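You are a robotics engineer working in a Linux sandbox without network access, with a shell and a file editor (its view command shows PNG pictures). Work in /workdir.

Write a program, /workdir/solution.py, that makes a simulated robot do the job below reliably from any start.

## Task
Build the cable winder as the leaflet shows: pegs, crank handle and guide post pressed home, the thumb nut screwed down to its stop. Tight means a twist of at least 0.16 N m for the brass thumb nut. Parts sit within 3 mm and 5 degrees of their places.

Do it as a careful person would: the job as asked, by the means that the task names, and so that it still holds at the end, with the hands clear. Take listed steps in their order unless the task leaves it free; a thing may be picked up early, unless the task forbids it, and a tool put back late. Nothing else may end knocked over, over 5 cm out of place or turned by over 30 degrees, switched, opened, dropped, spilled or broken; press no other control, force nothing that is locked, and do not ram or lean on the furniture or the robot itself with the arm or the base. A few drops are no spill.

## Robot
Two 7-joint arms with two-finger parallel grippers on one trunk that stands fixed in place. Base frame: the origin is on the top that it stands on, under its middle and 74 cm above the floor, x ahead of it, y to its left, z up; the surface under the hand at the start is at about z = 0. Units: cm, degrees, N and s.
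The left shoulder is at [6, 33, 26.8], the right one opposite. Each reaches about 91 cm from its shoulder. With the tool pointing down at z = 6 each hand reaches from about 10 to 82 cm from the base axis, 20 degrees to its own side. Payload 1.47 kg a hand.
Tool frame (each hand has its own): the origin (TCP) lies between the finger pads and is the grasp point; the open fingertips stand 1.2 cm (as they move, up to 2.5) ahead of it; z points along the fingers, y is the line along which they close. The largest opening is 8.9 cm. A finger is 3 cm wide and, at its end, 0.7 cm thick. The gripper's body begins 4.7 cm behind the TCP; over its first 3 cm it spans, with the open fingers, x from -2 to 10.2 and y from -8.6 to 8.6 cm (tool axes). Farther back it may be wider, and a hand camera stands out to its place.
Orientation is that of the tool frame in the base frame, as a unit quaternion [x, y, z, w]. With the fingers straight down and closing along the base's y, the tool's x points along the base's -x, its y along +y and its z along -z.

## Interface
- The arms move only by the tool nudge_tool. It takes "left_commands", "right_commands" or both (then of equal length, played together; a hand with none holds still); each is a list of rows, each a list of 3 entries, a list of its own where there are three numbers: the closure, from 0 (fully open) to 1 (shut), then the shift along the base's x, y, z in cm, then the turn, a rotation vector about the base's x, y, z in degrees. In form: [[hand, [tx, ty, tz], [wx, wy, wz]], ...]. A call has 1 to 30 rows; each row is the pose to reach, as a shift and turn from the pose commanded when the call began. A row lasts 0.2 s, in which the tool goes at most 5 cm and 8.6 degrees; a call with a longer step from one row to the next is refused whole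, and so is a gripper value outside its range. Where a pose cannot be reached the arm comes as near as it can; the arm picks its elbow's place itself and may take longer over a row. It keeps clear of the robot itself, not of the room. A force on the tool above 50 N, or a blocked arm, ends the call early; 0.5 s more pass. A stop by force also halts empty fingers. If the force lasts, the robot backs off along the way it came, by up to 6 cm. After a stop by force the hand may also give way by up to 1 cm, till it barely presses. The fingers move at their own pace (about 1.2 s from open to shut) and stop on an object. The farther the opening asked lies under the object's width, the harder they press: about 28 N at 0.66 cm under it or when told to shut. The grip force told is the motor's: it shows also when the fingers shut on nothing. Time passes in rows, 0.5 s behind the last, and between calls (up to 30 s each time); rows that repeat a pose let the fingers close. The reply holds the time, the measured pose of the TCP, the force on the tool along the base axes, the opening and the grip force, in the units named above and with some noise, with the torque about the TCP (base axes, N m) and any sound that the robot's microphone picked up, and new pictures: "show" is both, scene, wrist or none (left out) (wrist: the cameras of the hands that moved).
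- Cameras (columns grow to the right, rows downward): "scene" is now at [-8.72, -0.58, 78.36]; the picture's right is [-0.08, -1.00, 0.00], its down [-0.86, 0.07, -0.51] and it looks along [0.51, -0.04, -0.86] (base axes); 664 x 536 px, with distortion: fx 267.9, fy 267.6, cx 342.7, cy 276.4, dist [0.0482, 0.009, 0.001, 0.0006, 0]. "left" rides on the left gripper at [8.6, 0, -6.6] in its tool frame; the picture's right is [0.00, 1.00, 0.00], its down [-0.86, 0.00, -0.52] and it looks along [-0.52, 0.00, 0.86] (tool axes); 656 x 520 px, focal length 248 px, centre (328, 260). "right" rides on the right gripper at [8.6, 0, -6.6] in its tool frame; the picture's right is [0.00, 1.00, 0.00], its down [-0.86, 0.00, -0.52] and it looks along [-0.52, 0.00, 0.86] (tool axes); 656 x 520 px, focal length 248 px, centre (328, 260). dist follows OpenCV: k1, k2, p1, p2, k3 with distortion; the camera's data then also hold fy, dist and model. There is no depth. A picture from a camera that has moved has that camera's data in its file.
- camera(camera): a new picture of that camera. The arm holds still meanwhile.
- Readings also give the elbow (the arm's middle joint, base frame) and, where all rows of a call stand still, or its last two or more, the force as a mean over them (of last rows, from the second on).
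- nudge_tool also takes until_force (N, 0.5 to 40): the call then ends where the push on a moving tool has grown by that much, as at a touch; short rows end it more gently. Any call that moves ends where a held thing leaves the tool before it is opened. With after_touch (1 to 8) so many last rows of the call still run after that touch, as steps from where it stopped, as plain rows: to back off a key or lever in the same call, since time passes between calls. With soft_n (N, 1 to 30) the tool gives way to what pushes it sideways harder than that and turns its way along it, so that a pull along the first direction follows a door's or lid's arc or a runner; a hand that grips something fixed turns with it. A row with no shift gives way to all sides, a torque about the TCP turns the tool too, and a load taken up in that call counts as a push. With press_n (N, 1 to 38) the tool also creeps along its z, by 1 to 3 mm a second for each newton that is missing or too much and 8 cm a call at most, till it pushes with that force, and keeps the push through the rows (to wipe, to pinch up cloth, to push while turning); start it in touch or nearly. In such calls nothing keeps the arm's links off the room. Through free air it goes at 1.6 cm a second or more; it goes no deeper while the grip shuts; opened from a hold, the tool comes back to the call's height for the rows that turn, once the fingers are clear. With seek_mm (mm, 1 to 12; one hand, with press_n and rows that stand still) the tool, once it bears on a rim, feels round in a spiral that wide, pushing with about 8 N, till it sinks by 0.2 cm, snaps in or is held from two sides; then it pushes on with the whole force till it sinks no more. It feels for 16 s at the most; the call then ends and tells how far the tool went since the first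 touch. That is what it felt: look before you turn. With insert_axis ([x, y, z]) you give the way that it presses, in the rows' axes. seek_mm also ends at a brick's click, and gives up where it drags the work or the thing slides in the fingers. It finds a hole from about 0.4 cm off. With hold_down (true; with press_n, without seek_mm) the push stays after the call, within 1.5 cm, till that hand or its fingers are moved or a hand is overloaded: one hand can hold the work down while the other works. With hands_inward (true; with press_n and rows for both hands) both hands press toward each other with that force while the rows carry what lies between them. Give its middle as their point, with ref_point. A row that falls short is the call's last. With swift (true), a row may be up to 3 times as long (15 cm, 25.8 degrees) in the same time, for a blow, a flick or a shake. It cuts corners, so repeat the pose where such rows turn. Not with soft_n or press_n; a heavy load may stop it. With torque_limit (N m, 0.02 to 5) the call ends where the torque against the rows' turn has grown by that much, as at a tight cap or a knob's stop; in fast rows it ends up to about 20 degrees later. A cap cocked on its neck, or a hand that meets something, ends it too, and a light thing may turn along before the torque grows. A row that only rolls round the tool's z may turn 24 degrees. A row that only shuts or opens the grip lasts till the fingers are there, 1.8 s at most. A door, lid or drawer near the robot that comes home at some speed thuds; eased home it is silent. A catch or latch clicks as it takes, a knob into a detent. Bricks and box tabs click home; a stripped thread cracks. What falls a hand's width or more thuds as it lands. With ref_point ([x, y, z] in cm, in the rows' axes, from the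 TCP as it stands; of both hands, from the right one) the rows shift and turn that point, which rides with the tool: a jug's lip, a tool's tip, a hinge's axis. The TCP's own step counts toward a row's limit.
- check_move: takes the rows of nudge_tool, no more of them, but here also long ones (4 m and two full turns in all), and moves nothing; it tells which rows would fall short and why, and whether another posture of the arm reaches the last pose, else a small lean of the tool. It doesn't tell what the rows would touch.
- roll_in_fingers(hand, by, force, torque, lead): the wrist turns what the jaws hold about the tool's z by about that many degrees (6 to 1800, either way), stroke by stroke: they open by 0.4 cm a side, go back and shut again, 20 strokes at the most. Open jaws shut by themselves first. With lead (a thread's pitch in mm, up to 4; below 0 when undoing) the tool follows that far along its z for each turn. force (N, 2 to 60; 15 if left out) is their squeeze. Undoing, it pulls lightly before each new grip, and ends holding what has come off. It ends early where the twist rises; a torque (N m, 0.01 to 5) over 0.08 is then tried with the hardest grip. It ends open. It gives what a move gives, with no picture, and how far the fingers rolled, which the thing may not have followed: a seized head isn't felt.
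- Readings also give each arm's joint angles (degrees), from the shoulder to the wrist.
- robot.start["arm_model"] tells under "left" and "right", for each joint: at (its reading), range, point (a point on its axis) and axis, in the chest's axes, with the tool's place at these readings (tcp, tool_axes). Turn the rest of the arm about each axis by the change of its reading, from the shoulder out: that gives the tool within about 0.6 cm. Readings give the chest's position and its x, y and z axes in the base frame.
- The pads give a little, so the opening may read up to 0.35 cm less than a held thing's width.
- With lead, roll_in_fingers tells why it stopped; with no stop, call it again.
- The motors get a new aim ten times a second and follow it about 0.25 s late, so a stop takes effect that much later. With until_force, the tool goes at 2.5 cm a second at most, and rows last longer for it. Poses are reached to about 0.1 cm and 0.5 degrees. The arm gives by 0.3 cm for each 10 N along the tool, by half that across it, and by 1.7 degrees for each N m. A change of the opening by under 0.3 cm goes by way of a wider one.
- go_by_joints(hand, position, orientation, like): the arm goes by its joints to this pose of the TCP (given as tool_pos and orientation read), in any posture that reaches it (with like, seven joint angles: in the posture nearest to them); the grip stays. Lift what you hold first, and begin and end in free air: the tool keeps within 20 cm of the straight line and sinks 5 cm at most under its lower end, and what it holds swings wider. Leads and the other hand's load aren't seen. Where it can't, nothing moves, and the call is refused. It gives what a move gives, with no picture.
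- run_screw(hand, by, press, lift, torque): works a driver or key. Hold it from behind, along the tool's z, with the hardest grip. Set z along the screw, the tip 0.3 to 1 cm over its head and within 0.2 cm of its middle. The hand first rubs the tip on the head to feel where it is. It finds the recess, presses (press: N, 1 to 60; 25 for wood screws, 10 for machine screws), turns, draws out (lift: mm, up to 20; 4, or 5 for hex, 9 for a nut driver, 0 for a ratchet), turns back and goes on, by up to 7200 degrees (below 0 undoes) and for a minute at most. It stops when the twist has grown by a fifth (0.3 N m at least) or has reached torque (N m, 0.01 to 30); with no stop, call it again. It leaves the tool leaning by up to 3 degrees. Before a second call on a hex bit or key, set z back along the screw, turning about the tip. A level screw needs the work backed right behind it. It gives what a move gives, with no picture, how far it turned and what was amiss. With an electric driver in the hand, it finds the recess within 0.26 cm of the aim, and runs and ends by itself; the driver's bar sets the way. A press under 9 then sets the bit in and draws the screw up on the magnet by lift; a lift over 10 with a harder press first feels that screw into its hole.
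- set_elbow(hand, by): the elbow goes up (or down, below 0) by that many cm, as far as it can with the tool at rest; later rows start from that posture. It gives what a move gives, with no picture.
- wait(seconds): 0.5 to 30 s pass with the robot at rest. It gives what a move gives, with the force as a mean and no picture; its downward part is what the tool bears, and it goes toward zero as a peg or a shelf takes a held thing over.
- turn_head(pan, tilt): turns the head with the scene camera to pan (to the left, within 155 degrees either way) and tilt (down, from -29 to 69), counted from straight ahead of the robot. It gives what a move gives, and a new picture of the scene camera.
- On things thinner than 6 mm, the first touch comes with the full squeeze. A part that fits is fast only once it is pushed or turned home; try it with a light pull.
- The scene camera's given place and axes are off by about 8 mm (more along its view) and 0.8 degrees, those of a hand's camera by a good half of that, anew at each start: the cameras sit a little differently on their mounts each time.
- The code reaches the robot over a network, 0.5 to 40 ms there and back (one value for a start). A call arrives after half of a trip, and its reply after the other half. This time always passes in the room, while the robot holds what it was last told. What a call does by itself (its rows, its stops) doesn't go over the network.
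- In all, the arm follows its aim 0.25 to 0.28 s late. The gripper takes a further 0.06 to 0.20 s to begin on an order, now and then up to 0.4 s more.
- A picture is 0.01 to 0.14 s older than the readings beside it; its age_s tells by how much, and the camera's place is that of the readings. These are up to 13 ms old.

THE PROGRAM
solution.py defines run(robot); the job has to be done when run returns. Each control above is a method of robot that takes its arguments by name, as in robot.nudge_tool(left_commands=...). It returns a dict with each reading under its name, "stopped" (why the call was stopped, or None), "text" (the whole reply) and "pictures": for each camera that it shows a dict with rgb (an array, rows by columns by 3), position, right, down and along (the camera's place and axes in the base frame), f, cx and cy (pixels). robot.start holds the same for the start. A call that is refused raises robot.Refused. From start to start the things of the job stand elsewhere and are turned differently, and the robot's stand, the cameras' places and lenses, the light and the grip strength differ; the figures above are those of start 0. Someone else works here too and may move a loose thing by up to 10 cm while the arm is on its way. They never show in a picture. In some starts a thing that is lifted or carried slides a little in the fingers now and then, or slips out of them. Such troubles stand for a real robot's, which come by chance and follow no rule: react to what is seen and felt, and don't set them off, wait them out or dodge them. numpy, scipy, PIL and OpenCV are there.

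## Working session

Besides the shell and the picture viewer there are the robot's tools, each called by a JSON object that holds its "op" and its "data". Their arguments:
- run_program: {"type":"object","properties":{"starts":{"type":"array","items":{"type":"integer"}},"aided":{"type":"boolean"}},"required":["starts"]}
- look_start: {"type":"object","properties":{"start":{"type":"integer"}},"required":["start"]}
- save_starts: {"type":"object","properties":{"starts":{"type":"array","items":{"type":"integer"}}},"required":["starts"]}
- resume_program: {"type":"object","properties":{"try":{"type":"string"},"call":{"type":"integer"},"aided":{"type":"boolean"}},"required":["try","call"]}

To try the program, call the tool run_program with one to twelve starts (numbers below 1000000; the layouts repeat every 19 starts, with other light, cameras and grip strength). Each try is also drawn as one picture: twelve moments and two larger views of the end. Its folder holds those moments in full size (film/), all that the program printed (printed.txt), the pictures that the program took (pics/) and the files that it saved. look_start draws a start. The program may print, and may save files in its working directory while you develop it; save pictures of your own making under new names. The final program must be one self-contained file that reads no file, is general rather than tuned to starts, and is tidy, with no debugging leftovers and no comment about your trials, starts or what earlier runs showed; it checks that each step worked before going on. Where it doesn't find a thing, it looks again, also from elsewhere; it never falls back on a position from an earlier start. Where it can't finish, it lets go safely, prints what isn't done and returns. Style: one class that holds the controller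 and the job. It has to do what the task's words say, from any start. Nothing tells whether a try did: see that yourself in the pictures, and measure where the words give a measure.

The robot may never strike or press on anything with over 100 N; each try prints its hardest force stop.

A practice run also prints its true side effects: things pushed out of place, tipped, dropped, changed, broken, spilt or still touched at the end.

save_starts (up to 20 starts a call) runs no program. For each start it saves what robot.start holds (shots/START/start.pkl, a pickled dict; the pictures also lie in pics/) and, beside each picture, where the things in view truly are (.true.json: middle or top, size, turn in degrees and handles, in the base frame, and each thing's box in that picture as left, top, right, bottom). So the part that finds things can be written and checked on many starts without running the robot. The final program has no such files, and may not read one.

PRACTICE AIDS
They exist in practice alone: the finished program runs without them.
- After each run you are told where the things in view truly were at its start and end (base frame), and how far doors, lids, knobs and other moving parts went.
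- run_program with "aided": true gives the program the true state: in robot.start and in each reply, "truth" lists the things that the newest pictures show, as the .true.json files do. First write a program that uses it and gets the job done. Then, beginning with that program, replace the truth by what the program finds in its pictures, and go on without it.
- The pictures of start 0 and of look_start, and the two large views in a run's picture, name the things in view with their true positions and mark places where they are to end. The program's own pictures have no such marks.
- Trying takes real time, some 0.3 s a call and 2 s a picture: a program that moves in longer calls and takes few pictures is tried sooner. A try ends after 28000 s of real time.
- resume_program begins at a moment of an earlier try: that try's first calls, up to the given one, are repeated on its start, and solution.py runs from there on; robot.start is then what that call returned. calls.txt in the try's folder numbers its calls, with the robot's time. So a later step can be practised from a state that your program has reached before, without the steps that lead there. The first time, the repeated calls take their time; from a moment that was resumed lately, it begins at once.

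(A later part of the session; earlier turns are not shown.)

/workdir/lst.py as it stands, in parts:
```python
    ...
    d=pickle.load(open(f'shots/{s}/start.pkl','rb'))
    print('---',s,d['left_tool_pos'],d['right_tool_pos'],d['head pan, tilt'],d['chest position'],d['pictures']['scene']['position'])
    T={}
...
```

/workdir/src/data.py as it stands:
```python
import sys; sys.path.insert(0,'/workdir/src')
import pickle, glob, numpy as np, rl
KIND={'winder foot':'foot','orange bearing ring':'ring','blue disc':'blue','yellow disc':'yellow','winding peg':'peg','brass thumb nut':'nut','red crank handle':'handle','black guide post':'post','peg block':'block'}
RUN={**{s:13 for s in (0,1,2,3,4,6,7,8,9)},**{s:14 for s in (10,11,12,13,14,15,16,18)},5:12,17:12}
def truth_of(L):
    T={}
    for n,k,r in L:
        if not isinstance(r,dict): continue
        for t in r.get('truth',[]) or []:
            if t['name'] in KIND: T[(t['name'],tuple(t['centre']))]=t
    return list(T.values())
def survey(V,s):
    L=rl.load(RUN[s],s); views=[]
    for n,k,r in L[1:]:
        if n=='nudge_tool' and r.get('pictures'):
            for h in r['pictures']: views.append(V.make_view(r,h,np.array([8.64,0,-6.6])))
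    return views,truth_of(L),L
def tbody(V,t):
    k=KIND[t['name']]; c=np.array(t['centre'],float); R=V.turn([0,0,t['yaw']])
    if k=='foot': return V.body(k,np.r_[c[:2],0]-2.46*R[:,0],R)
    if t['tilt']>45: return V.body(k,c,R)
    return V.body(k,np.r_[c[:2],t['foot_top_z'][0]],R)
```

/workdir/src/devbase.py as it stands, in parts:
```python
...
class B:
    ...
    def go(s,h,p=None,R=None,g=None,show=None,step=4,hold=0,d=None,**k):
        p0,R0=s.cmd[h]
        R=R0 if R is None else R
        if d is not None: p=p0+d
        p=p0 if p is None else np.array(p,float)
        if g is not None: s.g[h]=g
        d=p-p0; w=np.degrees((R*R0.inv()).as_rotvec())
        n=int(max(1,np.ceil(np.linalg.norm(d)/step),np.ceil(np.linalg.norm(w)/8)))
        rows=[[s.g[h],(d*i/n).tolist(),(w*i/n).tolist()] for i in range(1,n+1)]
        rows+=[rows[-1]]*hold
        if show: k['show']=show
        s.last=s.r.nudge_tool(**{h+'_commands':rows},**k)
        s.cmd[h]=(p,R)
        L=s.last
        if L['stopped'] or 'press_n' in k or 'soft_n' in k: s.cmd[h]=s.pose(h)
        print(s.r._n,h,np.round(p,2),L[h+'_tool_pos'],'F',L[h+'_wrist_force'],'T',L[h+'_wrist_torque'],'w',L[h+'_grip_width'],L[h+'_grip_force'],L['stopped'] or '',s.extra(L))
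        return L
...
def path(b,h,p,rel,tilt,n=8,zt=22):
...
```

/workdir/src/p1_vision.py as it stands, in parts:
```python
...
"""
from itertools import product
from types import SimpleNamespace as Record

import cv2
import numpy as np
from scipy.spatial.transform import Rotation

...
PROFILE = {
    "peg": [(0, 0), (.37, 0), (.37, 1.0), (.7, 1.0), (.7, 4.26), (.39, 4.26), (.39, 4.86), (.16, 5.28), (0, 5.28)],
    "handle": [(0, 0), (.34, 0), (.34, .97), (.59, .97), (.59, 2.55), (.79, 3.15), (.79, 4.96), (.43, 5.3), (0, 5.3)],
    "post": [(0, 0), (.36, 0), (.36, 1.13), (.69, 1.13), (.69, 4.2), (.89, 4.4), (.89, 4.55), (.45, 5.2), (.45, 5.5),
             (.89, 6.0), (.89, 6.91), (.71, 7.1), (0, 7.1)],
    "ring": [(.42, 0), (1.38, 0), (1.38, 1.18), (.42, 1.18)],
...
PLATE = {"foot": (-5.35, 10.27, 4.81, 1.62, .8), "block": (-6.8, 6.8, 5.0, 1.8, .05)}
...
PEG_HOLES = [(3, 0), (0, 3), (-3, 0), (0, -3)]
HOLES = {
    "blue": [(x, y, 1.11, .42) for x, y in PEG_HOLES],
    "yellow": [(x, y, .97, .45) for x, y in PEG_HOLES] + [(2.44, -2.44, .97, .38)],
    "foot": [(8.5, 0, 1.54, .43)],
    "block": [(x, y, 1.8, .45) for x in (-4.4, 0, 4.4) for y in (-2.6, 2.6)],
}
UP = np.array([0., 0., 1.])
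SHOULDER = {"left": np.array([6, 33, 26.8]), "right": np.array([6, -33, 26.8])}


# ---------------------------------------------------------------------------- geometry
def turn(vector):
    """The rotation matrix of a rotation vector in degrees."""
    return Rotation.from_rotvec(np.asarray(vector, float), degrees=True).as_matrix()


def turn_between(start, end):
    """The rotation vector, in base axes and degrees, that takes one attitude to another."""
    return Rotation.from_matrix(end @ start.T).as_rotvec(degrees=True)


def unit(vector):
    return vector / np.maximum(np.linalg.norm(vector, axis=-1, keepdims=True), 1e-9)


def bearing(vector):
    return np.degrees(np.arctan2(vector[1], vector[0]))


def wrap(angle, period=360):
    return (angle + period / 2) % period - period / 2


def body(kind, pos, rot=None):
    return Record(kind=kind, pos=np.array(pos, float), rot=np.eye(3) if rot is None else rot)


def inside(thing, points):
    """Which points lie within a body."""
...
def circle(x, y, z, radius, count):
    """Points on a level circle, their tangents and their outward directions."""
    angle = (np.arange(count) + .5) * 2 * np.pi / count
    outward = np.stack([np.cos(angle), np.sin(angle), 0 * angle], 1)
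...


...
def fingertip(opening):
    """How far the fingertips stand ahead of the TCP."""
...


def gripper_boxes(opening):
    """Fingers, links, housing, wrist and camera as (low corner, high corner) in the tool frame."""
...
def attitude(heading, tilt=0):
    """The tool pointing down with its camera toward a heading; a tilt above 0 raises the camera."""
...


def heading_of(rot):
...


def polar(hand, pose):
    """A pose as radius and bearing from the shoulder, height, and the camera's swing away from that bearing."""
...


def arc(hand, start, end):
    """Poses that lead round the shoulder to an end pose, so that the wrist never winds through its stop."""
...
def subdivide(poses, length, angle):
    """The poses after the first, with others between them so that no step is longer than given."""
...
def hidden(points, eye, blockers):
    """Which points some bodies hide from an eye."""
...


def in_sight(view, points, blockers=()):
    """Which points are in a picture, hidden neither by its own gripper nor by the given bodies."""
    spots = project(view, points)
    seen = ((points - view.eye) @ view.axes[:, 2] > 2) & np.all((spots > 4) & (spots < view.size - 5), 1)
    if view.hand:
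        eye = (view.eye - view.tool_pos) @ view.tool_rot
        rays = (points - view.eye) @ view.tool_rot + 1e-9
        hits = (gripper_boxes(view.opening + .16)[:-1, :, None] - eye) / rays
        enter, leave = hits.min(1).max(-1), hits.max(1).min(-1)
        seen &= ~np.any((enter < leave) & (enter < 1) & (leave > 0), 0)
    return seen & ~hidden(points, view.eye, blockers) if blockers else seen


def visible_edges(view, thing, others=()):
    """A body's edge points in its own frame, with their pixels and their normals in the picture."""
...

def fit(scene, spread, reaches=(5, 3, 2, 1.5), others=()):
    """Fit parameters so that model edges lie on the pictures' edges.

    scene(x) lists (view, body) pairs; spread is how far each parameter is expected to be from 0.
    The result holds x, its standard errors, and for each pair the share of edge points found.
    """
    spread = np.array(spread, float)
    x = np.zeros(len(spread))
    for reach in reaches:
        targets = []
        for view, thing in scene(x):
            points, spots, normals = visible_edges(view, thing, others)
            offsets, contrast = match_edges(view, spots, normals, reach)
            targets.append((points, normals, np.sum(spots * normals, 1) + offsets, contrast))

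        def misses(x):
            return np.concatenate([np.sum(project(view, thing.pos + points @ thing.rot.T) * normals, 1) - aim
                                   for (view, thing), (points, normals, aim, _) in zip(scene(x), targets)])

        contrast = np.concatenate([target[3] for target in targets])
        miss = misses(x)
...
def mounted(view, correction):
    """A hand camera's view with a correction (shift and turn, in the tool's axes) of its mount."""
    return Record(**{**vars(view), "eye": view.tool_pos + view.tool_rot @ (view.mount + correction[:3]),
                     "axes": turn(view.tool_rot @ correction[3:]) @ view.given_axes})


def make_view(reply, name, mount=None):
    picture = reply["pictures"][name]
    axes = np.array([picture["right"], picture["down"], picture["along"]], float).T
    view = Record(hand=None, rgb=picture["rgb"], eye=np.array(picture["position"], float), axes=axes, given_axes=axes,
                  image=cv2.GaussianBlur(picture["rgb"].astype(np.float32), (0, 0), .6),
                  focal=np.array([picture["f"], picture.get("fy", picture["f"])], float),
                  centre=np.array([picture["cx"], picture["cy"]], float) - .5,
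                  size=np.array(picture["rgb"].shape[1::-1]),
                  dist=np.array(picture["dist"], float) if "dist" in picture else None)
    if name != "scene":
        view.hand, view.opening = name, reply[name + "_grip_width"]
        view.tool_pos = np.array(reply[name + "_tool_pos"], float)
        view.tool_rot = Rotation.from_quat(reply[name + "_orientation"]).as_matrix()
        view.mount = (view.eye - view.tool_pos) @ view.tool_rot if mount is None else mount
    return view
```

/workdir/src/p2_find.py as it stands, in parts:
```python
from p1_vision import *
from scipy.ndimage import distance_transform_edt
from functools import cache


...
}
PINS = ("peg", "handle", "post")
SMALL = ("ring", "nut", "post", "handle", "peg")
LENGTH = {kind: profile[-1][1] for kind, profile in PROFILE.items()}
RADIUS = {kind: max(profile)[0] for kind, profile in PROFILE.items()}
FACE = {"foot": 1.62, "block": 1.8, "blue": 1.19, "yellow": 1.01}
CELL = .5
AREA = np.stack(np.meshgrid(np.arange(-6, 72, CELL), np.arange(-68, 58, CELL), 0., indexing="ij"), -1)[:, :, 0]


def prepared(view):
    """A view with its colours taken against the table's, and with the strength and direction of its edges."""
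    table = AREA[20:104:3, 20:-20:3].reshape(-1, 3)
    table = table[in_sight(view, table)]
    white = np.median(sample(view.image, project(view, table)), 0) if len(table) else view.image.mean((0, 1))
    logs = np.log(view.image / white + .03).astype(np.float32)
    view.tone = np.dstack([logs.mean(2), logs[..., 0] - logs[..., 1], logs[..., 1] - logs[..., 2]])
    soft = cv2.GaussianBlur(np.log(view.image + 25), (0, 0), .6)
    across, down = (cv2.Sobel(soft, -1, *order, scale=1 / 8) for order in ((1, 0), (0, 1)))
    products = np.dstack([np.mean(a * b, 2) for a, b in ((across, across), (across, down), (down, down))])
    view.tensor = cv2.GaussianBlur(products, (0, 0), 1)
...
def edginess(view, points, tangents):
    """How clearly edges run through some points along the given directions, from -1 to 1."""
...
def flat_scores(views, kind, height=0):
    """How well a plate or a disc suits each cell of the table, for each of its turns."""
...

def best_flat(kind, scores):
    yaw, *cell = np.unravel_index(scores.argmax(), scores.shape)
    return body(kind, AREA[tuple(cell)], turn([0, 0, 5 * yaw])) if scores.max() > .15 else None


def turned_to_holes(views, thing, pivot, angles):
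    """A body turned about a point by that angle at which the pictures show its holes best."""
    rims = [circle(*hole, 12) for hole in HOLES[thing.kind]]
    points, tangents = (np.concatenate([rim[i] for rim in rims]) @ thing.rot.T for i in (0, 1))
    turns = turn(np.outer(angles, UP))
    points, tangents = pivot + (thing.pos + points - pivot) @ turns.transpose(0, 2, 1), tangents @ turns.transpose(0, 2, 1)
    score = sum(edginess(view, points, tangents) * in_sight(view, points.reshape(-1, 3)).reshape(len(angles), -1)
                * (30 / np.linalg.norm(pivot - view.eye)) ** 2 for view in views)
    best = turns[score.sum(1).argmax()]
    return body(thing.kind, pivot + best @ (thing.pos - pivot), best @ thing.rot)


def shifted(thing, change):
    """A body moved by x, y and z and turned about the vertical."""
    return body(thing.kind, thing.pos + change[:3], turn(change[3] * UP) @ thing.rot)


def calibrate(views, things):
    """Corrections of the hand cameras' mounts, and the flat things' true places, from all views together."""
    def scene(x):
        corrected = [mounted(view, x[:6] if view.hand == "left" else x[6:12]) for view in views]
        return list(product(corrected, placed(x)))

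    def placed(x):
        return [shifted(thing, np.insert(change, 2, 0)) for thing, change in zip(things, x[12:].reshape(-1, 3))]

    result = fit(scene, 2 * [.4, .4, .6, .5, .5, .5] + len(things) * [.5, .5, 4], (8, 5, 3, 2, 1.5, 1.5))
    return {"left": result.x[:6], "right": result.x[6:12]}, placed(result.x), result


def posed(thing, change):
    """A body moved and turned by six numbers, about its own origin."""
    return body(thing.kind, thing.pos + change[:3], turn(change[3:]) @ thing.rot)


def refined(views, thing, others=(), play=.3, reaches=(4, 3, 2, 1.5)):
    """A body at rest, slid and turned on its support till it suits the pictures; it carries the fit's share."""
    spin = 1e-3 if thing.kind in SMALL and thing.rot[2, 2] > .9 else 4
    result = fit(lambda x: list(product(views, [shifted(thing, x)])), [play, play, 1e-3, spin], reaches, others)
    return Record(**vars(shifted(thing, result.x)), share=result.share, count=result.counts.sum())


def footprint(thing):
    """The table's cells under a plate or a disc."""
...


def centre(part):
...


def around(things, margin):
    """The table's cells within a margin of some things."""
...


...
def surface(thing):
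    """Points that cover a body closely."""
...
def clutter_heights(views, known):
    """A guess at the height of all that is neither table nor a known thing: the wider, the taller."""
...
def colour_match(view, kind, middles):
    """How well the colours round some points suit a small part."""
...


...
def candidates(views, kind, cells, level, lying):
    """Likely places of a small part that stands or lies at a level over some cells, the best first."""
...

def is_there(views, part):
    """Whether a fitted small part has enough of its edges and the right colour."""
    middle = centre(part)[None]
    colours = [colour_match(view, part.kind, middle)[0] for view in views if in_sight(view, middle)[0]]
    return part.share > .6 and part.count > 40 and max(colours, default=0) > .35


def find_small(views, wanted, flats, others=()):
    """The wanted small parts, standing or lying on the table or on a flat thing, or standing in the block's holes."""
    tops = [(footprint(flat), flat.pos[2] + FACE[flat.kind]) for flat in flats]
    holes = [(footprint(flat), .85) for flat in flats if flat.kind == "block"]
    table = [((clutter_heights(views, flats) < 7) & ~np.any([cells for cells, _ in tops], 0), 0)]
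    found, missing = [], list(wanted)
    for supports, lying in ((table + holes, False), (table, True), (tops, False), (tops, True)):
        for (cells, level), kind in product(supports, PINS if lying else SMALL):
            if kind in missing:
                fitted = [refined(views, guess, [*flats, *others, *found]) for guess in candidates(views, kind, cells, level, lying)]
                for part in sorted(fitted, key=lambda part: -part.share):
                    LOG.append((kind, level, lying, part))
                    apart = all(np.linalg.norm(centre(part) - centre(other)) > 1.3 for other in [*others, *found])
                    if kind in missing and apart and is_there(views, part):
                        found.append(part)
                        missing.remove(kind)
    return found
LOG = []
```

```bash
cd /workdir; python3 - <<'EOF'
s=open('src/p1_vision.py').read()
s=s.replace('''from itertools import product
from types import SimpleNamespace as Record

import cv2
import numpy as np
''','''from collections import namedtuple
from functools import cache
from itertools import product
from types import SimpleNamespace as Record

import cv2
import numpy as np
from scipy.ndimage import distance_transform_edt
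''')
s=s.replace('''UP = np.array([0., 0., 1.])
SHOULDER''','''LENGTH = {kind: profile[-1][1] for kind, profile in PROFILE.items()}
RADIUS = {kind: max(profile)[0] for kind, profile in PROFILE.items()}
FACE = {"foot": 1.62, "block": 1.8, "blue": 1.19, "yellow": 1.01}
DISCS = ("blue", "yellow")
PINS = ("post", "handle", "peg")
SMALL = ("ring", "nut", *PINS)

# The leaflet's steps: where each part's underside ends, and the height at which it meets its axle or hole.
Seat = namedtuple("Seat", "kind x y z entry")
SEATS = [Seat("ring", 0, 0, 1.8, 11.6), Seat("blue", 0, 0, 3.0, 11.6),
         *[Seat("peg", x, y, 3.2, 4.19) for x, y in PEG_HOLES],
         Seat("yellow", 0, 0, 7.6, 11.6), Seat("nut", 0, 0, 10.2, 11.6),
         Seat("handle", 2.44, -2.44, 7.65, 8.61), Seat("post", 8.5, 0, .55, 1.62)]

UP = np.array([0., 0., 1.])
SIDE = {"right": -1, "left": 1}
SHOULDER''')
s=s.replace("hits = (gripper_boxes(view.opening + .16)[:-1, :, None] - eye) / rays","hits = (view.boxes[:, :, None] - eye) / rays")
s=s.replace('''view.hand, view.opening = name, reply[name + "_grip_width"]''','''view.hand, view.boxes = name, gripper_boxes(reply[name + "_grip_width"] + .16)[:-1]''')
s=s.replace("def make_view(reply, name, mount=None):","def make_view(reply, name):")
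s=s.replace("""        view.mount = (view.eye - view.tool_pos) @ view.tool_rot if mount is None else mount\n""","")
s=s.replace("(view.mount + correction[:3])","(CAMERA + correction[:3])")
s=s.replace('''"right": np.array([6, -33, 26.8])}
''','''"right": np.array([6, -33, 26.8])}
CAMERA = np.array([8.64, 0, -6.6])
''')
open('src/p1_vision.py','w').write(s)

s=open('src/p2_find.py').read()
s=s.replace("from scipy.ndimage import distance_transform_edt\nfrom functools import cache\n","")
a=s.index('PINS = ('); b=s.index('CELL = .5'); s=s[:a]+s[b:]
s=s.replace("                    LOG.append((kind, level, lying, part))\n","").replace("LOG = []\n","")
s=s.replace("placed(result.x), result\n","placed(result.x)\n")
s=s.replace('''def posed(thing, change):
    """A body moved and turned by six numbers, about its own origin."""
    return body(thing.kind, thing.pos + change[:3], turn(change[3:]) @ thing.rot)


''','')
s=s.replace('''def best_flat(kind, scores):
    yaw, *cell = np.unravel_index(scores.argmax(), scores.shape)
    return body(kind, AREA[tuple(cell)], turn([0, 0, 5 * yaw])) if scores.max() > .15 else None
''','''def rough_flat(views, kind, riders=()):
    """The rough place of a plate or a disc on the table, helped by the discs that ride on it; or None."""
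    scores = flat_scores(views, kind) + sum(flat_scores(views, rider.kind, rider.z) for rider in riders)
    yaw, *cell = np.unravel_index(scores.argmax(), scores.shape)
    return body(kind, AREA[tuple(cell)], turn(5 * yaw * UP)) if scores.max() > .15 else None
''')
a=s.index('def turned_to_holes'); b=s.index('def shifted')
s=s[:a]+'''def spun(thing, angle):
    """A body turned about the vertical through its middle."""
    pivot = thing.pos + thing.rot[:, 0] * (sum(PLATE[thing.kind][:2]) / 2 if thing.kind in PLATE else 0)
    return body(thing.kind, pivot + turn(angle * UP) @ (thing.pos - pivot), turn(angle * UP) @ thing.rot)


def turned_to_holes(views, thing):
    """A plate or a disc, turned the way in which the pictures show its holes best."""
    ways = [spun(thing, angle) for angle in range(0, 360, 180 if thing.kind in PLATE else 2)]
    points, tangents, _ = map(np.concatenate, zip(*[circle(*hole, 12) for hole in HOLES[thing.kind]]))
    points = np.concatenate([way.pos + points @ way.rot.T for way in ways])
    tangents = np.concatenate([tangents @ way.rot.T for way in ways])
    scores = sum(edginess(view, points, tangents) * in_sight(view, points) / np.sum((thing.pos - view.eye) ** 2) for view in views)
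    return ways[scores.reshape(len(ways), -1).sum(1).argmax()]


'''+s[b:]
s=s.replace('''def is_there(views, part):
    """Whether a fitted small part has enough of its edges and the right colour."""
    middle = centre(part)[None]
    colours = [colour_match(view, part.kind, middle)[0] for view in views if in_sight(view, middle)[0]]
    return part.share > .6 and part.count > 40 and max(colours, default=0) > .35
''','''def is_there(views, part, others):
    """Whether a fitted small part has enough of its edges, the right colour, and room among the other things."""
    middle = centre(part)[None]
    colours = [colour_match(view, part.kind, middle)[0] for view in views if in_sight(view, middle)[0]]
    clash = any(inside(other, surface(part)).mean() > .2 and other.kind != "block" or inside(other, middle)[0]
                or other.kind in SMALL and np.linalg.norm(centre(other) - middle) < 1.2 for other in others)
    return part.share > .6 and part.count > 60 and max(colours, default=0) > .35 and not clash
''')
a=s.index('def find_small')
s=s[:a]+'''def find_small(views, wanted, known):
    """The wanted small parts, standing or lying on the table or on a flat thing, or standing in the block's holes."""
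    flats = [thing for thing in known if thing.kind in FACE]
    tops = [(footprint(flat), flat.pos[2] + FACE[flat.kind]) for flat in flats]
    holes = [(footprint(flat), .85) for flat in flats if flat.kind == "block"]
    table = [((clutter_heights(views, known) < 7) & ~np.any([cells for cells, _ in tops], 0), 0)]
    found, missing = [], list(wanted)
    for supports, lying in ((table + holes, False), (table, True), (tops, False), (tops, True)):
        for (cells, level), kind in product(supports, PINS if lying else SMALL):
            if kind in missing:
                fitted = [refined(views, guess, known + found) for guess in candidates(views, kind, cells, level, lying)]
                for part in sorted(fitted, key=lambda part: -part.share):
                    if kind in missing and is_there(views, part, known + found):
                        found.append(part)
                        missing.remove(kind)
    return found


def find_flat(views, kind, known):
    """The block or a loose disc, in a list that is empty if it isn't seen."""
    rough = rough_flat(views, kind)
    if rough is None:
        return []
    flat = refined(views, turned_to_holes(views, refined(views, rough, known, .5, (6, 4, 2))), known)
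    return [flat] if flat.share > .5 else []
'''
open('src/p2_find.py','w').write(s)
s=open('src/data.py').read().replace("V.make_view(r,h,np.array([8.64,0,-6.6]))","V.mounted(V.make_view(r,h),np.zeros(6))")
open('src/data.py','w').write(s)
EOF
cat > src/p3_plan.py <<'EOF'
from p2_find import *


# ---------------------------------------------------------------------------- holding things

# How far above a standing part's underside the fingertips go; the first is preferred.
GRIP_HEIGHTS = {"ring": [.2], "nut": [.25], "blue": [1.8], "yellow": [1.3], "peg": [2.3], "handle": [2.65], "post": [4.3, 5.6]}
TILTS = (0, -18, 18, -35, 35)
PAD = np.array([0, 0, 1.5])  # the middle of the finger pads' contact, in the tool frame
CLEAR = 14.3                 # all that is carried stays above this height
OPEN_X = 24                  # from this x on the gripper can turn without meeting the mast or an arm's base
RELEASE = {"ring": 4.9, "nut": 11.0}  # where these are let go: the palm meets the axle, and the thread begins


def width_between(kind, low, high):
    radii, heights = np.array(PROFILE[kind]).T
    return 2 * radii[(heights >= low - .01) & (heights <= high + .01)].max()


def standing_hold(kind, height, tilt, cost=0):
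    """A standing part's pose in the tool frame, with the fingertips' lowest corner at a height on it."""
    width, rot, sine = width_between(kind, height, 99), attitude(0, tilt).T, np.sin(np.radians(tilt))
    crossing = np.array([-1.55 * sine, 0, fingertip(width)])
    pos = crossing - rot[:, 2] * (height + (1.5 - abs(crossing[0])) * abs(sine))
    return Record(**vars(body(kind, pos, rot)), width=width, cost=cost + abs(tilt) / 15 + (tilt > 0))


def lying_hold(kind, along, heading, cost):
    """A lying pin's pose in the tool frame, gripped from above at a distance from its lower end."""
    width, rot = width_between(kind, 0, max(along + 1.5, 1.2)), attitude(heading).T @ turn([0, 90, 0])
    pos = np.array([0, 0, fingertip(width) - RADIUS[kind] + .15]) - along * rot[:, 2]
    return Record(**vars(body(kind, pos, rot)), width=width, cost=cost)


def holds_for(part):
    if part.rot[2, 2] < .5:
        return [lying_hold(part.kind, along, heading, along + heading / 90) for along in (.8, 1.3, 1.9) for heading in (0, 180)]
    return [standing_hold(part.kind, height, tilt, 2 * rank)
            for rank, height in enumerate(GRIP_HEIGHTS[part.kind]) for tilt in TILTS]


def tool_pose(hold, place, spin=0):
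    """The tool's pose that puts a held part at a place, spun about the vertical."""
    rot = turn(spin * UP) @ place.rot @ hold.rot.T
    return place.pos - rot @ hold.pos, rot


def carried(hold, pose):
    """A held part where a pose of the tool puts it."""
    return body(hold.kind, pose[0] + pose[1] @ hold.pos, pose[1] @ hold.rot)


def slid(hold, change):
    """A hold in which the part has moved and turned between the pads."""
    rot = turn(change[3:])
    return Record(**{**vars(hold), "pos": PAD + change[:3] + rot @ (hold.pos - PAD), "rot": rot @ hold.rot})


def raised(pose, height):
    return pose[0] + height * UP, pose[1]


def staged(pose):
    """A pose moved out from between the mast and the arms' bases."""
    return np.maximum(pose[0], [OPEN_X, -np.inf, -np.inf]), pose[1]


def box_points(boxes, step=.6):
    return np.concatenate([list(product(*[np.linspace(a, b, int(2 + (b - a) / step)) for a, b in zip(low, high)]))
                           for low, high in boxes])


def robot_points(pan):
    """Points on the mast, its bracket and the arms' bases, and in the space behind them."""
    columns = [(0, 0, 4.7, 0, 7), (-.5, 0, 1.8, 7, 40), (-4, 0, 1.8, 0, 40), (-7.5, 0, 1.8, 0, 40)]
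    columns += [(x, y, radius, 0, top) for x, y, _ in SHOULDER.values() for radius, top in ((6.4, 2), (5.3, 36))]
    rings = [circle(x, y, z, radius, int(8 * radius))[0] for x, y, radius, low, high in columns for z in np.arange(low, high + .1)]
    return np.concatenate(rings + [box_points([((-10, -2.5, 8.9), (6.3, 2.5, 10.3))], .8) @ turn(pan * UP).T])


def gap(points, pose, opening):
    """The least distance between some points and the gripper; below 0 if one is inside it."""
    local = ((points - pose[0]) @ pose[1]).astype(np.float32)
    boxes = gripper_boxes(opening).astype(np.float32)[:, :, None]
    gaps = np.maximum(boxes[:, 0] - local, local - boxes[:, 1])
    return np.min(np.linalg.norm(np.maximum(gaps, 0), axis=-1) + np.minimum(gaps.max(-1), 0), initial=9)


def strain(hand, pose):
    """A cost for how near an arm is to its limits at a pose."""
    wrist = pose[0] - 24.7 * pose[1][:, 2] - SHOULDER[hand]
    along = wrist @ pose[1][:, 2]
    distance = np.hypot(along, np.linalg.norm(wrist - along * pose[1][:, 2]) - 7.6)
    swing = max(abs(polar(hand, end)[3]) for end in (pose, staged(pose)))
    if not 12.7 < distance < 64 or swing > 155:
        return np.inf
    return max(0, 17 - distance) ** 2 / 2 + max(0, distance - 48) ** 2 / 30 + max(0, swing - 115) ** 2 / 500


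def postures(hold, place, spins, margin, solid, guessed):
    """The ways for either hand to have a held part at a place, with what they cost.

    solid are points of known things and guessed are points on top of unknown ones.
    """
    solid, guessed = (points[np.linalg.norm((points - place.pos)[:, :2], axis=1) < 20] for points in (solid, guessed))
    ways = []
    for spin in spins:
        pose = tool_pose(hold, place, spin)
        strains = {hand: strain(hand, pose) for hand in SIDE}
        room = gap(solid, pose, hold.width + margin) if min(strains.values()) < np.inf else 0
        if room > .1:
            cost = 6 * max(0, 1.2 - room) ** 2 + 6 * max(0, 1 - gap(guessed, pose, hold.width + margin)) ** 2
            ways += [Record(hand=hand, hold=hold, place=place, spin=spin, pose=pose, cost=cost + extra, reachable=None)
                     for hand, extra in strains.items() if extra < np.inf]
    return ways
EOF
cat > src/p4_job.py <<'EOF'
from p3_plan import *


# ---------------------------------------------------------------------------- the controller and the job

# Two rounds of looks for each hand: x, distance from the foot toward its own side, the camera's swing and its tilt.
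STATIONS = [[(24, 10, -130, 25), (38, 0, -50, 15), (40, 18, 20, 20), (28, 26, 110, 10)],
            [(30, 3, 130, 20), (44, 14, -110, 15), (32, 30, -60, 28), (24, 14, 30, 25)]]
SPINS = range(0, 360, 15)
# Offsets (x, y, turn) from the measured place, for one try after another at an insertion.
SEARCH = [(0, 0, 0), (0, 0, 0), (.12, 0, 2), (-.12, 0, -2), (0, .12, 4), (0, -.12, -4)]
NUT_TORQUE = .22


class CableWinder:
    """Drives the robot and builds the winder.  Any trouble raises RuntimeError, and leads to a fresh survey."""

    def __init__(self, robot):
        self.robot, self.reply = robot, dict(robot.start)
        self.closure = {hand: 0. for hand in SIDE}
        self.parked = set()
        self.correction = {hand: np.zeros(6) for hand in SIDE}
        self.calibrated = False
        self.foot = self.spool = None  # the foot, and the pose of what turns on its axle
        self.done = []                 # the seats that are filled
        self.loose = []                # the block and the parts on the table
        self.clutter = np.zeros(AREA.shape[:2])
        self.hand = self.hold = None   # the hand that holds a part, and that part's pose in its tool frame

    # ------------------------------------------------------------------------ moving

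    def pose(self, hand):
        return np.array(self.reply[hand + "_tool_pos"]), Rotation.from_quat(self.reply[hand + "_orientation"]).as_matrix()

    def rows(self, hand, poses):
        start, start_rot = self.pose(hand)
        rows, twist = [], np.zeros(3)
        for pos, rot in poses:
            short = turn_between(start_rot, rot)
            twist = short + 360 * unit(short) * round((twist - short) @ unit(short) / 360)
            rows.append([self.closure[hand], (pos - start).tolist(), twist.tolist()])
        return {hand + "_commands": rows}

    def nudge(self, hand, poses, **options):
        """One call of rows.  Returns False if it ended at the touch that was asked for."""
        self.reply = self.robot.nudge_tool(**self.rows(hand, poses), **options)
        stopped = self.reply["stopped"]
        if stopped and "as much as was asked" not in stopped:
            raise RuntimeError(f"the {hand} hand was {stopped}")
        return not stopped

    def move(self, hand, poses, pace=4., **options):
        """Go through some poses, at a pace in cm for each row.  Returns False if a touch ended the move."""
        steps = subdivide([self.pose(hand), *poses], pace, 6.5)
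        for first in range(0, len(steps), 20):
            part = steps[first:first + 20]
            if not self.nudge(hand, part, **options):
                return False
            if np.linalg.norm(self.pose(hand)[0] - part[-1][0]) > 1:
                raise RuntimeError(f"the {hand} hand fell short")
        return True

    def lower(self, hand, pose, heights):
        """Come down toward a pose in stages, taking out the sideways error at each."""
        for height in heights:
            pos, rot = self.pose(hand)
            aim = pose[0] + height * UP
            aim[:2] -= .2 * (aim - pos)[:2] * (np.linalg.norm((aim - pos)[:2]) < .4)
            if not self.move(hand, [(aim, pose[1] if height > .6 else rot)], 1.5, until_force=6):
                raise RuntimeError(f"the {hand} hand touched something on its way down")

    def aloft(self, hand, pose):
        """A pose, raised till the fingers and what they hold clear all that stands on the table."""
        lowest = pose[0][2] - 3.2
        if self.hand == hand:
            lowest = min(lowest, surface(carried(self.hold, pose))[:, 2].min())
        return raised(pose, max(0, CLEAR - lowest))

    def way(self, hand, pose):
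        """The poses that lead up, round and to the place above a pose."""
        start, end = self.aloft(hand, self.pose(hand)), self.aloft(hand, pose)
        return [start, staged(start), *arc(hand, staged(start), staged(end)), end]

    def can_reach(self, hand, pose):
        self.make_room(hand)
        return "every row is in reach" in self.robot.check_move(**self.rows(hand, self.way(hand, pose) + [pose]))["text"]

    def travel(self, hand, pose):
        self.make_room(hand)
        self.parked.discard(hand)
        self.move(hand, self.way(hand, pose), 3. if self.hand == hand else 4.)
        if self.reply[hand + "_elbow"][2] < 35:
            self.reply = self.robot.set_elbow(hand=hand, by=30)

    def park(self, hand):
        if hand not in self.parked:
            self.move(hand, self.way(hand, (np.array([30, 56 * SIDE[hand], 30]), attitude(44 * SIDE[hand]))))
            self.parked.add(hand)

    def make_room(self, hand):
        self.park(other_hand(hand))

    def set_opening(self, hand, opening, wait=True):
        """Ask for an opening: at once, or along with the next move."""
        self.closure[hand] = float(np.clip(1 - opening / 8.9, 0, 1))
        if wait:
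            self.nudge(hand, [self.pose(hand)] * 3)

    # ------------------------------------------------------------------------ looking

    def look(self, hand):
        self.nudge(hand, [self.pose(hand)], show="wrist")
        return mounted(make_view(self.reply, hand), self.correction[hand])

    def seated(self, seat, frames=None):
        """A part at its seat; the post's is on the foot and all others are on the spool."""
        frame = (frames or (self.foot, self.spool))[seat.kind != "post"]
        return body(seat.kind, frame.pos + frame.rot @ [seat.x, seat.y, seat.z], frame.rot)

    def winder(self, frames=None):
        return [frames[0] if frames else self.foot] + [self.seated(seat, frames) for seat in self.done]

    def in_hand(self):
        return [carried(self.hold, self.pose(self.hand))] if self.hand else []

    def fit_winder(self, views, frames, play=.3, reaches=(5, 3, 2, 1.5)):
        """The foot's and the spool's poses that suit the pictures best near given ones, and the share of edges found."""
        def moved(x):
            foot = shifted(frames[0], np.insert(x[:3], 2, 0))
            return foot, body("spool", foot.pos + [x[3], x[4], 0], turn(x[5] * UP) @ frames[1].rot)

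        result = fit(lambda x: list(product(views, self.winder(moved(x)))), [play, play, 2, .05, .05, 4], reaches,
                     lambda x: self.winder(moved(x)) + self.in_hand())
        return Record(frames=moved(result.x), share=result.share)

    def track_winder(self, view):
        result = self.fit_winder([view], (self.foot, self.spool), reaches=(8, 5, 3, 2, 1.5))
        if result.share < .5:
            raise RuntimeError("the winder isn't where it was")
        self.foot, self.spool = result.frames

    def find_winder(self, views):
        """Find the winder where it was, or else anywhere on the table.  Returns whether it is found."""
        def best(guesses):
            return max((self.fit_winder(views, frames, .5, (6, 4, 2, 1.5)) for frames in guesses), key=lambda result: result.share)

        result = best([(self.foot, self.spool)])
        discs = [seat for seat in self.done if seat.kind in DISCS]
        rough = rough_flat(views, "foot", discs[-1:]) if result.share < .65 else None
        if rough:
            foot = best([(foot, foot) for foot in (rough, spun(rough, 180))]).frames[0]
            angles = range(0, [1, 90, 360][len(discs)], 15)
            result = max(result, best([(foot, shifted(foot, [0, 0, 0, angle])) for angle in angles]), key=lambda result: result.share)
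        self.foot, self.spool = result.frames
        return result.share > .55

    def is_seated(self, views, seat):
        """Whether the pictures show a part at its seat, within 2 mm of its height."""
        part = self.seated(seat)
        others = [self.seated(other) for other in self.done if other != seat] + [self.foot] + self.in_hand()
        result = fit(lambda x: list(product(views, [shifted(part, x)])), [.04, .04, .3, 1], (4, 3, 2, 1.5), lambda x: others)
        return result.share > .5 and abs(result.x[2]) < .2

    def track_hold(self, view, spread=(.04, .1, .4, .5, 3, 3)):
        """Measure how the held part sits between the fingers; it may have slid or turned."""
        def attempt(start):
            result = fit(lambda x: [(view, carried(slid(start, x), self.pose(self.hand)))], spread, (6, 4, 2, 1.5),
                         lambda x: self.winder())
            return result.share, slid(start, result.x)

        self.check_grip()
        share, hold = attempt(self.hold)
        if share < .5:
            down = -self.pose(self.hand)[1][2]
            starts = [slid(self.hold, np.array([*(depth * down), 0, tip, 0])) for depth, tip in product((0, .5, 1, 1.5), (0, -12, 12))]
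            share, hold = max(map(attempt, starts), key=lambda result: result[0])
        if share < .35:
            raise RuntimeError(f"the {hold.kind} isn't seen between the fingers")
        self.hold = hold

    def check_grip(self):
        """Raise, and forget the held part, if the fingers have closed past it."""
        if self.reply[self.hand + "_grip_width"] < self.hold.width - .55 or self.reply[self.hand + "_grip_force"] < 5:
            kind, self.hand, self.hold = self.hold.kind, None, None
            raise RuntimeError(f"the {kind} isn't in the fingers")

    # ------------------------------------------------------------------------ surveying

    def spot_foot(self):
        """Find the foot roughly with the head's camera, moving the arms and the head if need be."""
        self.foot = rough_flat([prepared(make_view(self.robot.start, "scene"))], "foot")
        for pan in (0, -40, 40):
            if self.foot is None:
                for hand in SIDE:
                    self.park(hand)
                self.reply = self.robot.turn_head(pan=pan, tilt=60)
                self.foot = rough_flat([prepared(make_view(self.reply, "scene"))], "foot")
        if self.foot is None:
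            raise RuntimeError("the winder's foot isn't seen")
        self.spool = self.foot

    def look_round(self, stations):
        """Pictures of the table from both hands."""
        views = []
        for hand in sorted(SIDE, key=lambda hand: hand in self.parked):
            if hand != self.hand:
                self.set_opening(hand, .6, wait=False)
            for x, away, swing, tilt in stations:
                pos = np.array([x, SIDE[hand] * max(SIDE[hand] * self.foot.pos[1] + away, -10), 23])
                pose = pos, attitude(bearing(pos - SHOULDER[hand]) + SIDE[hand] * swing, tilt)
                if self.can_reach(hand, pose):
                    self.travel(hand, pose)
                    views.append(self.look(hand))
                    if hand == self.hand:
                        points = surface(self.hold)
                        views[-1].boxes = np.concatenate([views[-1].boxes, [[points.min(0), points.max(0)]]])
        return [prepared(view) for view in views]

    def calibrate(self, views):
        """Learn how the hand cameras sit on their mounts, from the foot, the block and the discs."""
        flats = [flat for flat in (rough_flat(views, kind) for kind in FACE) if flat]
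        if len(flats) < 2:
            raise RuntimeError("too little of the kit is seen")
        for _ in range(2):
            self.correction, flats = fit_mounts(views, flats)
            views = [mounted(view, self.correction[view.hand]) for view in views]
            flats = [turned_to_holes(views, flat) for flat in flats]
        self.calibrated = True
        return views

    def next_seats(self):
        """The empty seats of the leaflet's next step."""
        empty = [seat for seat in SEATS if seat not in self.done]
        return [seat for seat in empty if seat.kind == empty[0].kind]

    def missing(self):
        """The kinds of the parts that are neither mounted, held nor known to be on the table."""
        kinds = [seat.kind for seat in SEATS if seat not in self.done]
        for thing in self.loose + self.in_hand():
            if thing.kind in kinds:
                kinds.remove(thing.kind)
        return kinds

    def take_stock(self, views):
        """Bring the winder, the loose parts and the clutter up to date with some pictures."""
        self.done += [seat for seat in self.next_seats() if not self.hand and self.is_seated(views, seat)]
        before, self.loose = [thing for thing in self.loose if thing.kind in SMALL], []
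        for kind in ["block"] + [kind for kind in DISCS if kind in self.missing()]:
            self.loose += find_flat(views, kind, self.winder())
        for part in before:
            part = refined(views, part, self.winder() + self.loose)
            if part.kind in self.missing() and is_there(views, part, self.winder() + self.loose):
                self.loose.append(part)
        self.loose += find_small(views, self.missing(), self.winder() + self.loose)
        self.clutter = clutter_heights(views, self.winder() + self.loose)

    def survey(self):
        """Find the winder and all parts; what the first round of looks misses is sought from other places."""
        if self.foot is None:
            self.spot_foot()
        views = []
        for stations in STATIONS:
            views += self.look_round(stations)
            if not self.calibrated:
                views = self.calibrate(views)
            found = self.find_winder(views)
            if found:
                self.take_stock(views)
                if not self.missing():
                    return
        if not found:
            self.foot = None
            raise RuntimeError("the winder isn't seen")

    # ------------------------------------------------------------------------ planning

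    def obstacles(self, but=None):
        """Points of the known things, and points on top of the unknown ones."""
        solid = [surface(thing) for thing in self.winder() + self.loose if thing is not but]
        guessed = (AREA + self.clutter[..., None] * UP)[::2, ::2][self.clutter[::2, ::2] > 0]
        return np.concatenate(solid + [robot_points(self.reply["head pan, tilt"][0])]), guessed

    def goal(self, seat, height=None):
        """A part over its seat, by default at the height where the hand is done with it."""
        goal = self.seated(seat)
        if seat.kind not in PINS:
            goal.pos[:2] = self.foot.pos[:2]
        goal.pos[2] = RELEASE.get(seat.kind, seat.z) if height is None else height
        return goal

    def mountings(self, hold, seats, spins=SPINS):
        """The ways to bring a held part to one of some seats."""
        if hold.kind == "nut" and hold.rot[2, 2] > -.99:
            return []
        ways, obstacles = [], self.obstacles()
        for seat in seats:
            for way in postures(hold, self.goal(seat), spins, 1, *obstacles):
                entering = self.goal(seat, seat.entry + 1)
                pos, rot = tool_pose(hold, entering, way.spin)
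                way.seat = seat
                way.cost += 3 * hidden(entering.pos + np.outer([0, .5, 1, 2], UP), pos + rot @ CAMERA, self.winder()).sum()
                ways.append(way)
        return ways

    def is_reachable(self, way):
        if way.reachable is None:
            way.reachable = self.can_reach(way.hand, way.pose)
        return way.reachable

    def cheapest(self, ways, hand):
        """The cheapest of some ways that a hand can reach, or None."""
        ways = sorted((way for way in ways if way.hand == hand), key=lambda way: way.cost)
        return next(filter(self.is_reachable, ways[:12]), None)

    def choose_pick(self, seats):
        """The best way to take up a part for some seats; best of all one that needs no second grip."""
        plans, mountings = [], {}
        for part in self.loose:
            if part.kind == seats[0].kind:
                standing, obstacles = part.rot[2, 2] > .5, self.obstacles(but=part)
                for number, hold in enumerate(holds_for(part)):
                    if standing and number not in mountings:
                        mountings[number] = self.mountings(hold, seats)
                    for pick in postures(hold, part, SPINS if standing else [0], 1.8, *obstacles):
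                        cost = pick.cost + hold.cost + .5 * (pick.hand in self.parked)
                        plans.append((cost + 15, pick, pick))
                        plans += [(cost + put.cost + turning_cost(pick, put), pick, put)
                                  for put in (mountings[number] if standing else []) if put.hand == pick.hand]
        for cost, pick, put in sorted(plans, key=lambda plan: plan[0]):
            if cost < np.inf and False not in (pick.reachable, put.reachable) and self.is_reachable(pick) and self.is_reachable(put):
                return pick
        raise RuntimeError(f"no {seats[0].kind} is found within reach")

    # ------------------------------------------------------------------------ taking up and setting down

    def track_part(self, view, part):
        """A loose part as a close picture shows it; a lying pin may turn out to lie the other way round."""
        others = [thing for thing in self.winder() + self.loose if thing is not part]
        found = refined([view], part, others, reaches=(7, 4, 2, 1.5))
        if part.rot[2, 2] < .5:
            ends = body(part.kind, found.pos + found.rot[:, 2] * LENGTH[part.kind], turn(180 * UP) @ found.rot)
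            turned = refined([view], ends, others)
            found = turned if turned.share > found.share + .02 else found
        if found.share < .45:
            raise RuntimeError(f"the {part.kind} isn't where it was")
        part.pos, part.rot = found.pos, found.rot

    def check_neighbours(self, view, part):
        """Raise if something that could have come near a part has left its place."""
        known = self.winder() + self.loose
        for thing in [self.foot] + self.loose:
            if thing is not part and np.linalg.norm(thing.pos - part.pos) < 22 and not getattr(thing, "doubted", False):
                found = refined([view], thing, [other for other in known if other is not thing] + self.in_hand())
                if found.count > 40 and found.share < .35:
                    raise RuntimeError(f"the {thing.kind} isn't where it was")

    def grip(self, hand, hold, part):
        """Close the fingers on a part that rests between them, and measure how it sits."""
        self.set_opening(hand, hold.width - .85)
        pos, rot = self.pose(hand)
        self.hand = hand
        self.hold = Record(**{**vars(hold), "pos": (part.pos - pos) @ rot * [1, 0, 1], "rot": rot.T @ part.rot})
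        self.loose = [thing for thing in self.loose if thing is not part]
        self.check_grip()
        self.hold.width = self.reply[hand + "_grip_width"]

    def let_go(self, margin):
        hand, width = self.hand, self.hold.width
        self.hand = self.hold = None
        self.set_opening(hand, width + margin)
        return hand

    def pick(self, way):
        hand, hold, part = way.hand, way.hold, way.place
        direction = part.rot[:, 2].copy()
        self.set_opening(hand, hold.width + 1.8, wait=False)
        self.travel(hand, way.pose)
        view = self.look(hand)
        self.track_part(view, part)
        self.check_neighbours(view, part)
        above = surface(part)[:, 2].max() + .8 - (way.pose[0][2] - fingertip(hold.width) - .5)
        self.lower(hand, tool_pose(hold, part, way.spin), [above])
        self.track_part(self.look(hand), part)
        if part.rot[:, 2] @ direction > 0:
            self.lower(hand, tool_pose(hold, part, way.spin), [above - .5, .7, 0])
            self.grip(hand, hold, part)
            self.track_hold(self.look(hand), (.1, .15, .03, .5, 1, 2))
        self.move(hand, [self.aloft(hand, self.pose(hand))], 1.5)

    def hand_over(self):
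        """Stand up a pin that was taken lying: one hand holds it upright and the other takes it from above."""
        giver, taker, kind = self.hand, other_hand(self.hand), self.hold.kind
        nothing = np.zeros((0, 3))
        offer = self.cheapest(postures(self.hold, body(kind, [35, 0, 23]), SPINS, 0, nothing, nothing), giver)
        if offer is None:
            raise RuntimeError(f"the {kind} can't be held upright")
        self.travel(giver, offer.pose)
        self.track_hold(self.look(giver), (.3, .1, .1, .5, 3, 1))
        self.move(giver, [tool_pose(self.hold, offer.place, offer.spin)])
        part, (pos, rot) = self.in_hand()[0], self.pose(giver)
        hold = standing_hold(kind, max(GRIP_HEIGHTS[kind][0], pos[2] + 1.8 - part.pos[2]), 0)
        take = pos, attitude(bearing(rot[:, 2]))
        take = tool_pose(hold, body(kind, part.pos), bearing(rot[:, 2]))
        self.set_opening(taker, hold.width + 1.8, wait=False)
        self.parked.discard(taker)
        self.move(taker, self.way(taker, raised(take, 12)))
        self.lower(taker, take, [3, 1, 0])
        width = self.hold.width
        self.grip(taker, hold, part)
        self.set_opening(giver, width + 2)
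        self.move(giver, [(pos - 6 * rot[:, 2], rot)], 1.5)
        self.move(taker, [(take[0] + 12 * rot[:, 2], take[1])], 3.)
        self.park(giver)
        self.track_hold(self.look(taker), (.15, .15, .08, .5, 2, 2))

    def set_down(self):
        """Stand the held part on a free spot that both hands reach, to be gripped anew."""
        kind, hand = self.hold.kind, self.hand
        room = CELL * distance_transform_edt(~(around(self.winder() + self.loose, 0) | (self.clutter > 0)))
        merit = np.minimum(room - RADIUS[kind], 5) - .12 * np.linalg.norm(AREA - [32, self.foot.pos[1] / 3, 0], axis=-1)
        way = None
        while way is None and merit.max() > -3:
            spot = AREA[np.unravel_index(merit.argmax(), merit.shape)]
            merit[np.linalg.norm(AREA - spot, axis=-1) < 6] = -9
            way = self.cheapest(postures(self.hold, body(kind, spot), SPINS, 1.8, *self.obstacles()), hand)
        if way is None:
            raise RuntimeError(f"there is no free spot for the {kind}")
        self.travel(hand, way.pose)
        view = self.look(hand)
        self.track_hold(view)
        self.check_neighbours(view, way.place)
        pose = tool_pose(self.hold, way.place, way.spin)
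        self.lower(hand, pose, [2, .7])
        self.move(hand, [raised(pose, -.5)], .1, until_force=1.5)
        part = body(kind, spot, turn(bearing(self.in_hand()[0].rot[:, 0]) * UP))
        part.pos[:2] = self.in_hand()[0].pos[:2]
        self.let_go(1.8)
        self.loose.append(part)
        self.move(hand, [self.aloft(hand, self.pose(hand))], 1.5)

    # ------------------------------------------------------------------------ mounting

    def depth(self, seat):
        """How far the held part has gone onto the axle or into its hole."""
        return seat.entry - self.in_hand()[0].pos[2]

    def press_home(self, seat):
        """Press a pin into its hole.  Returns whether it snapped in."""
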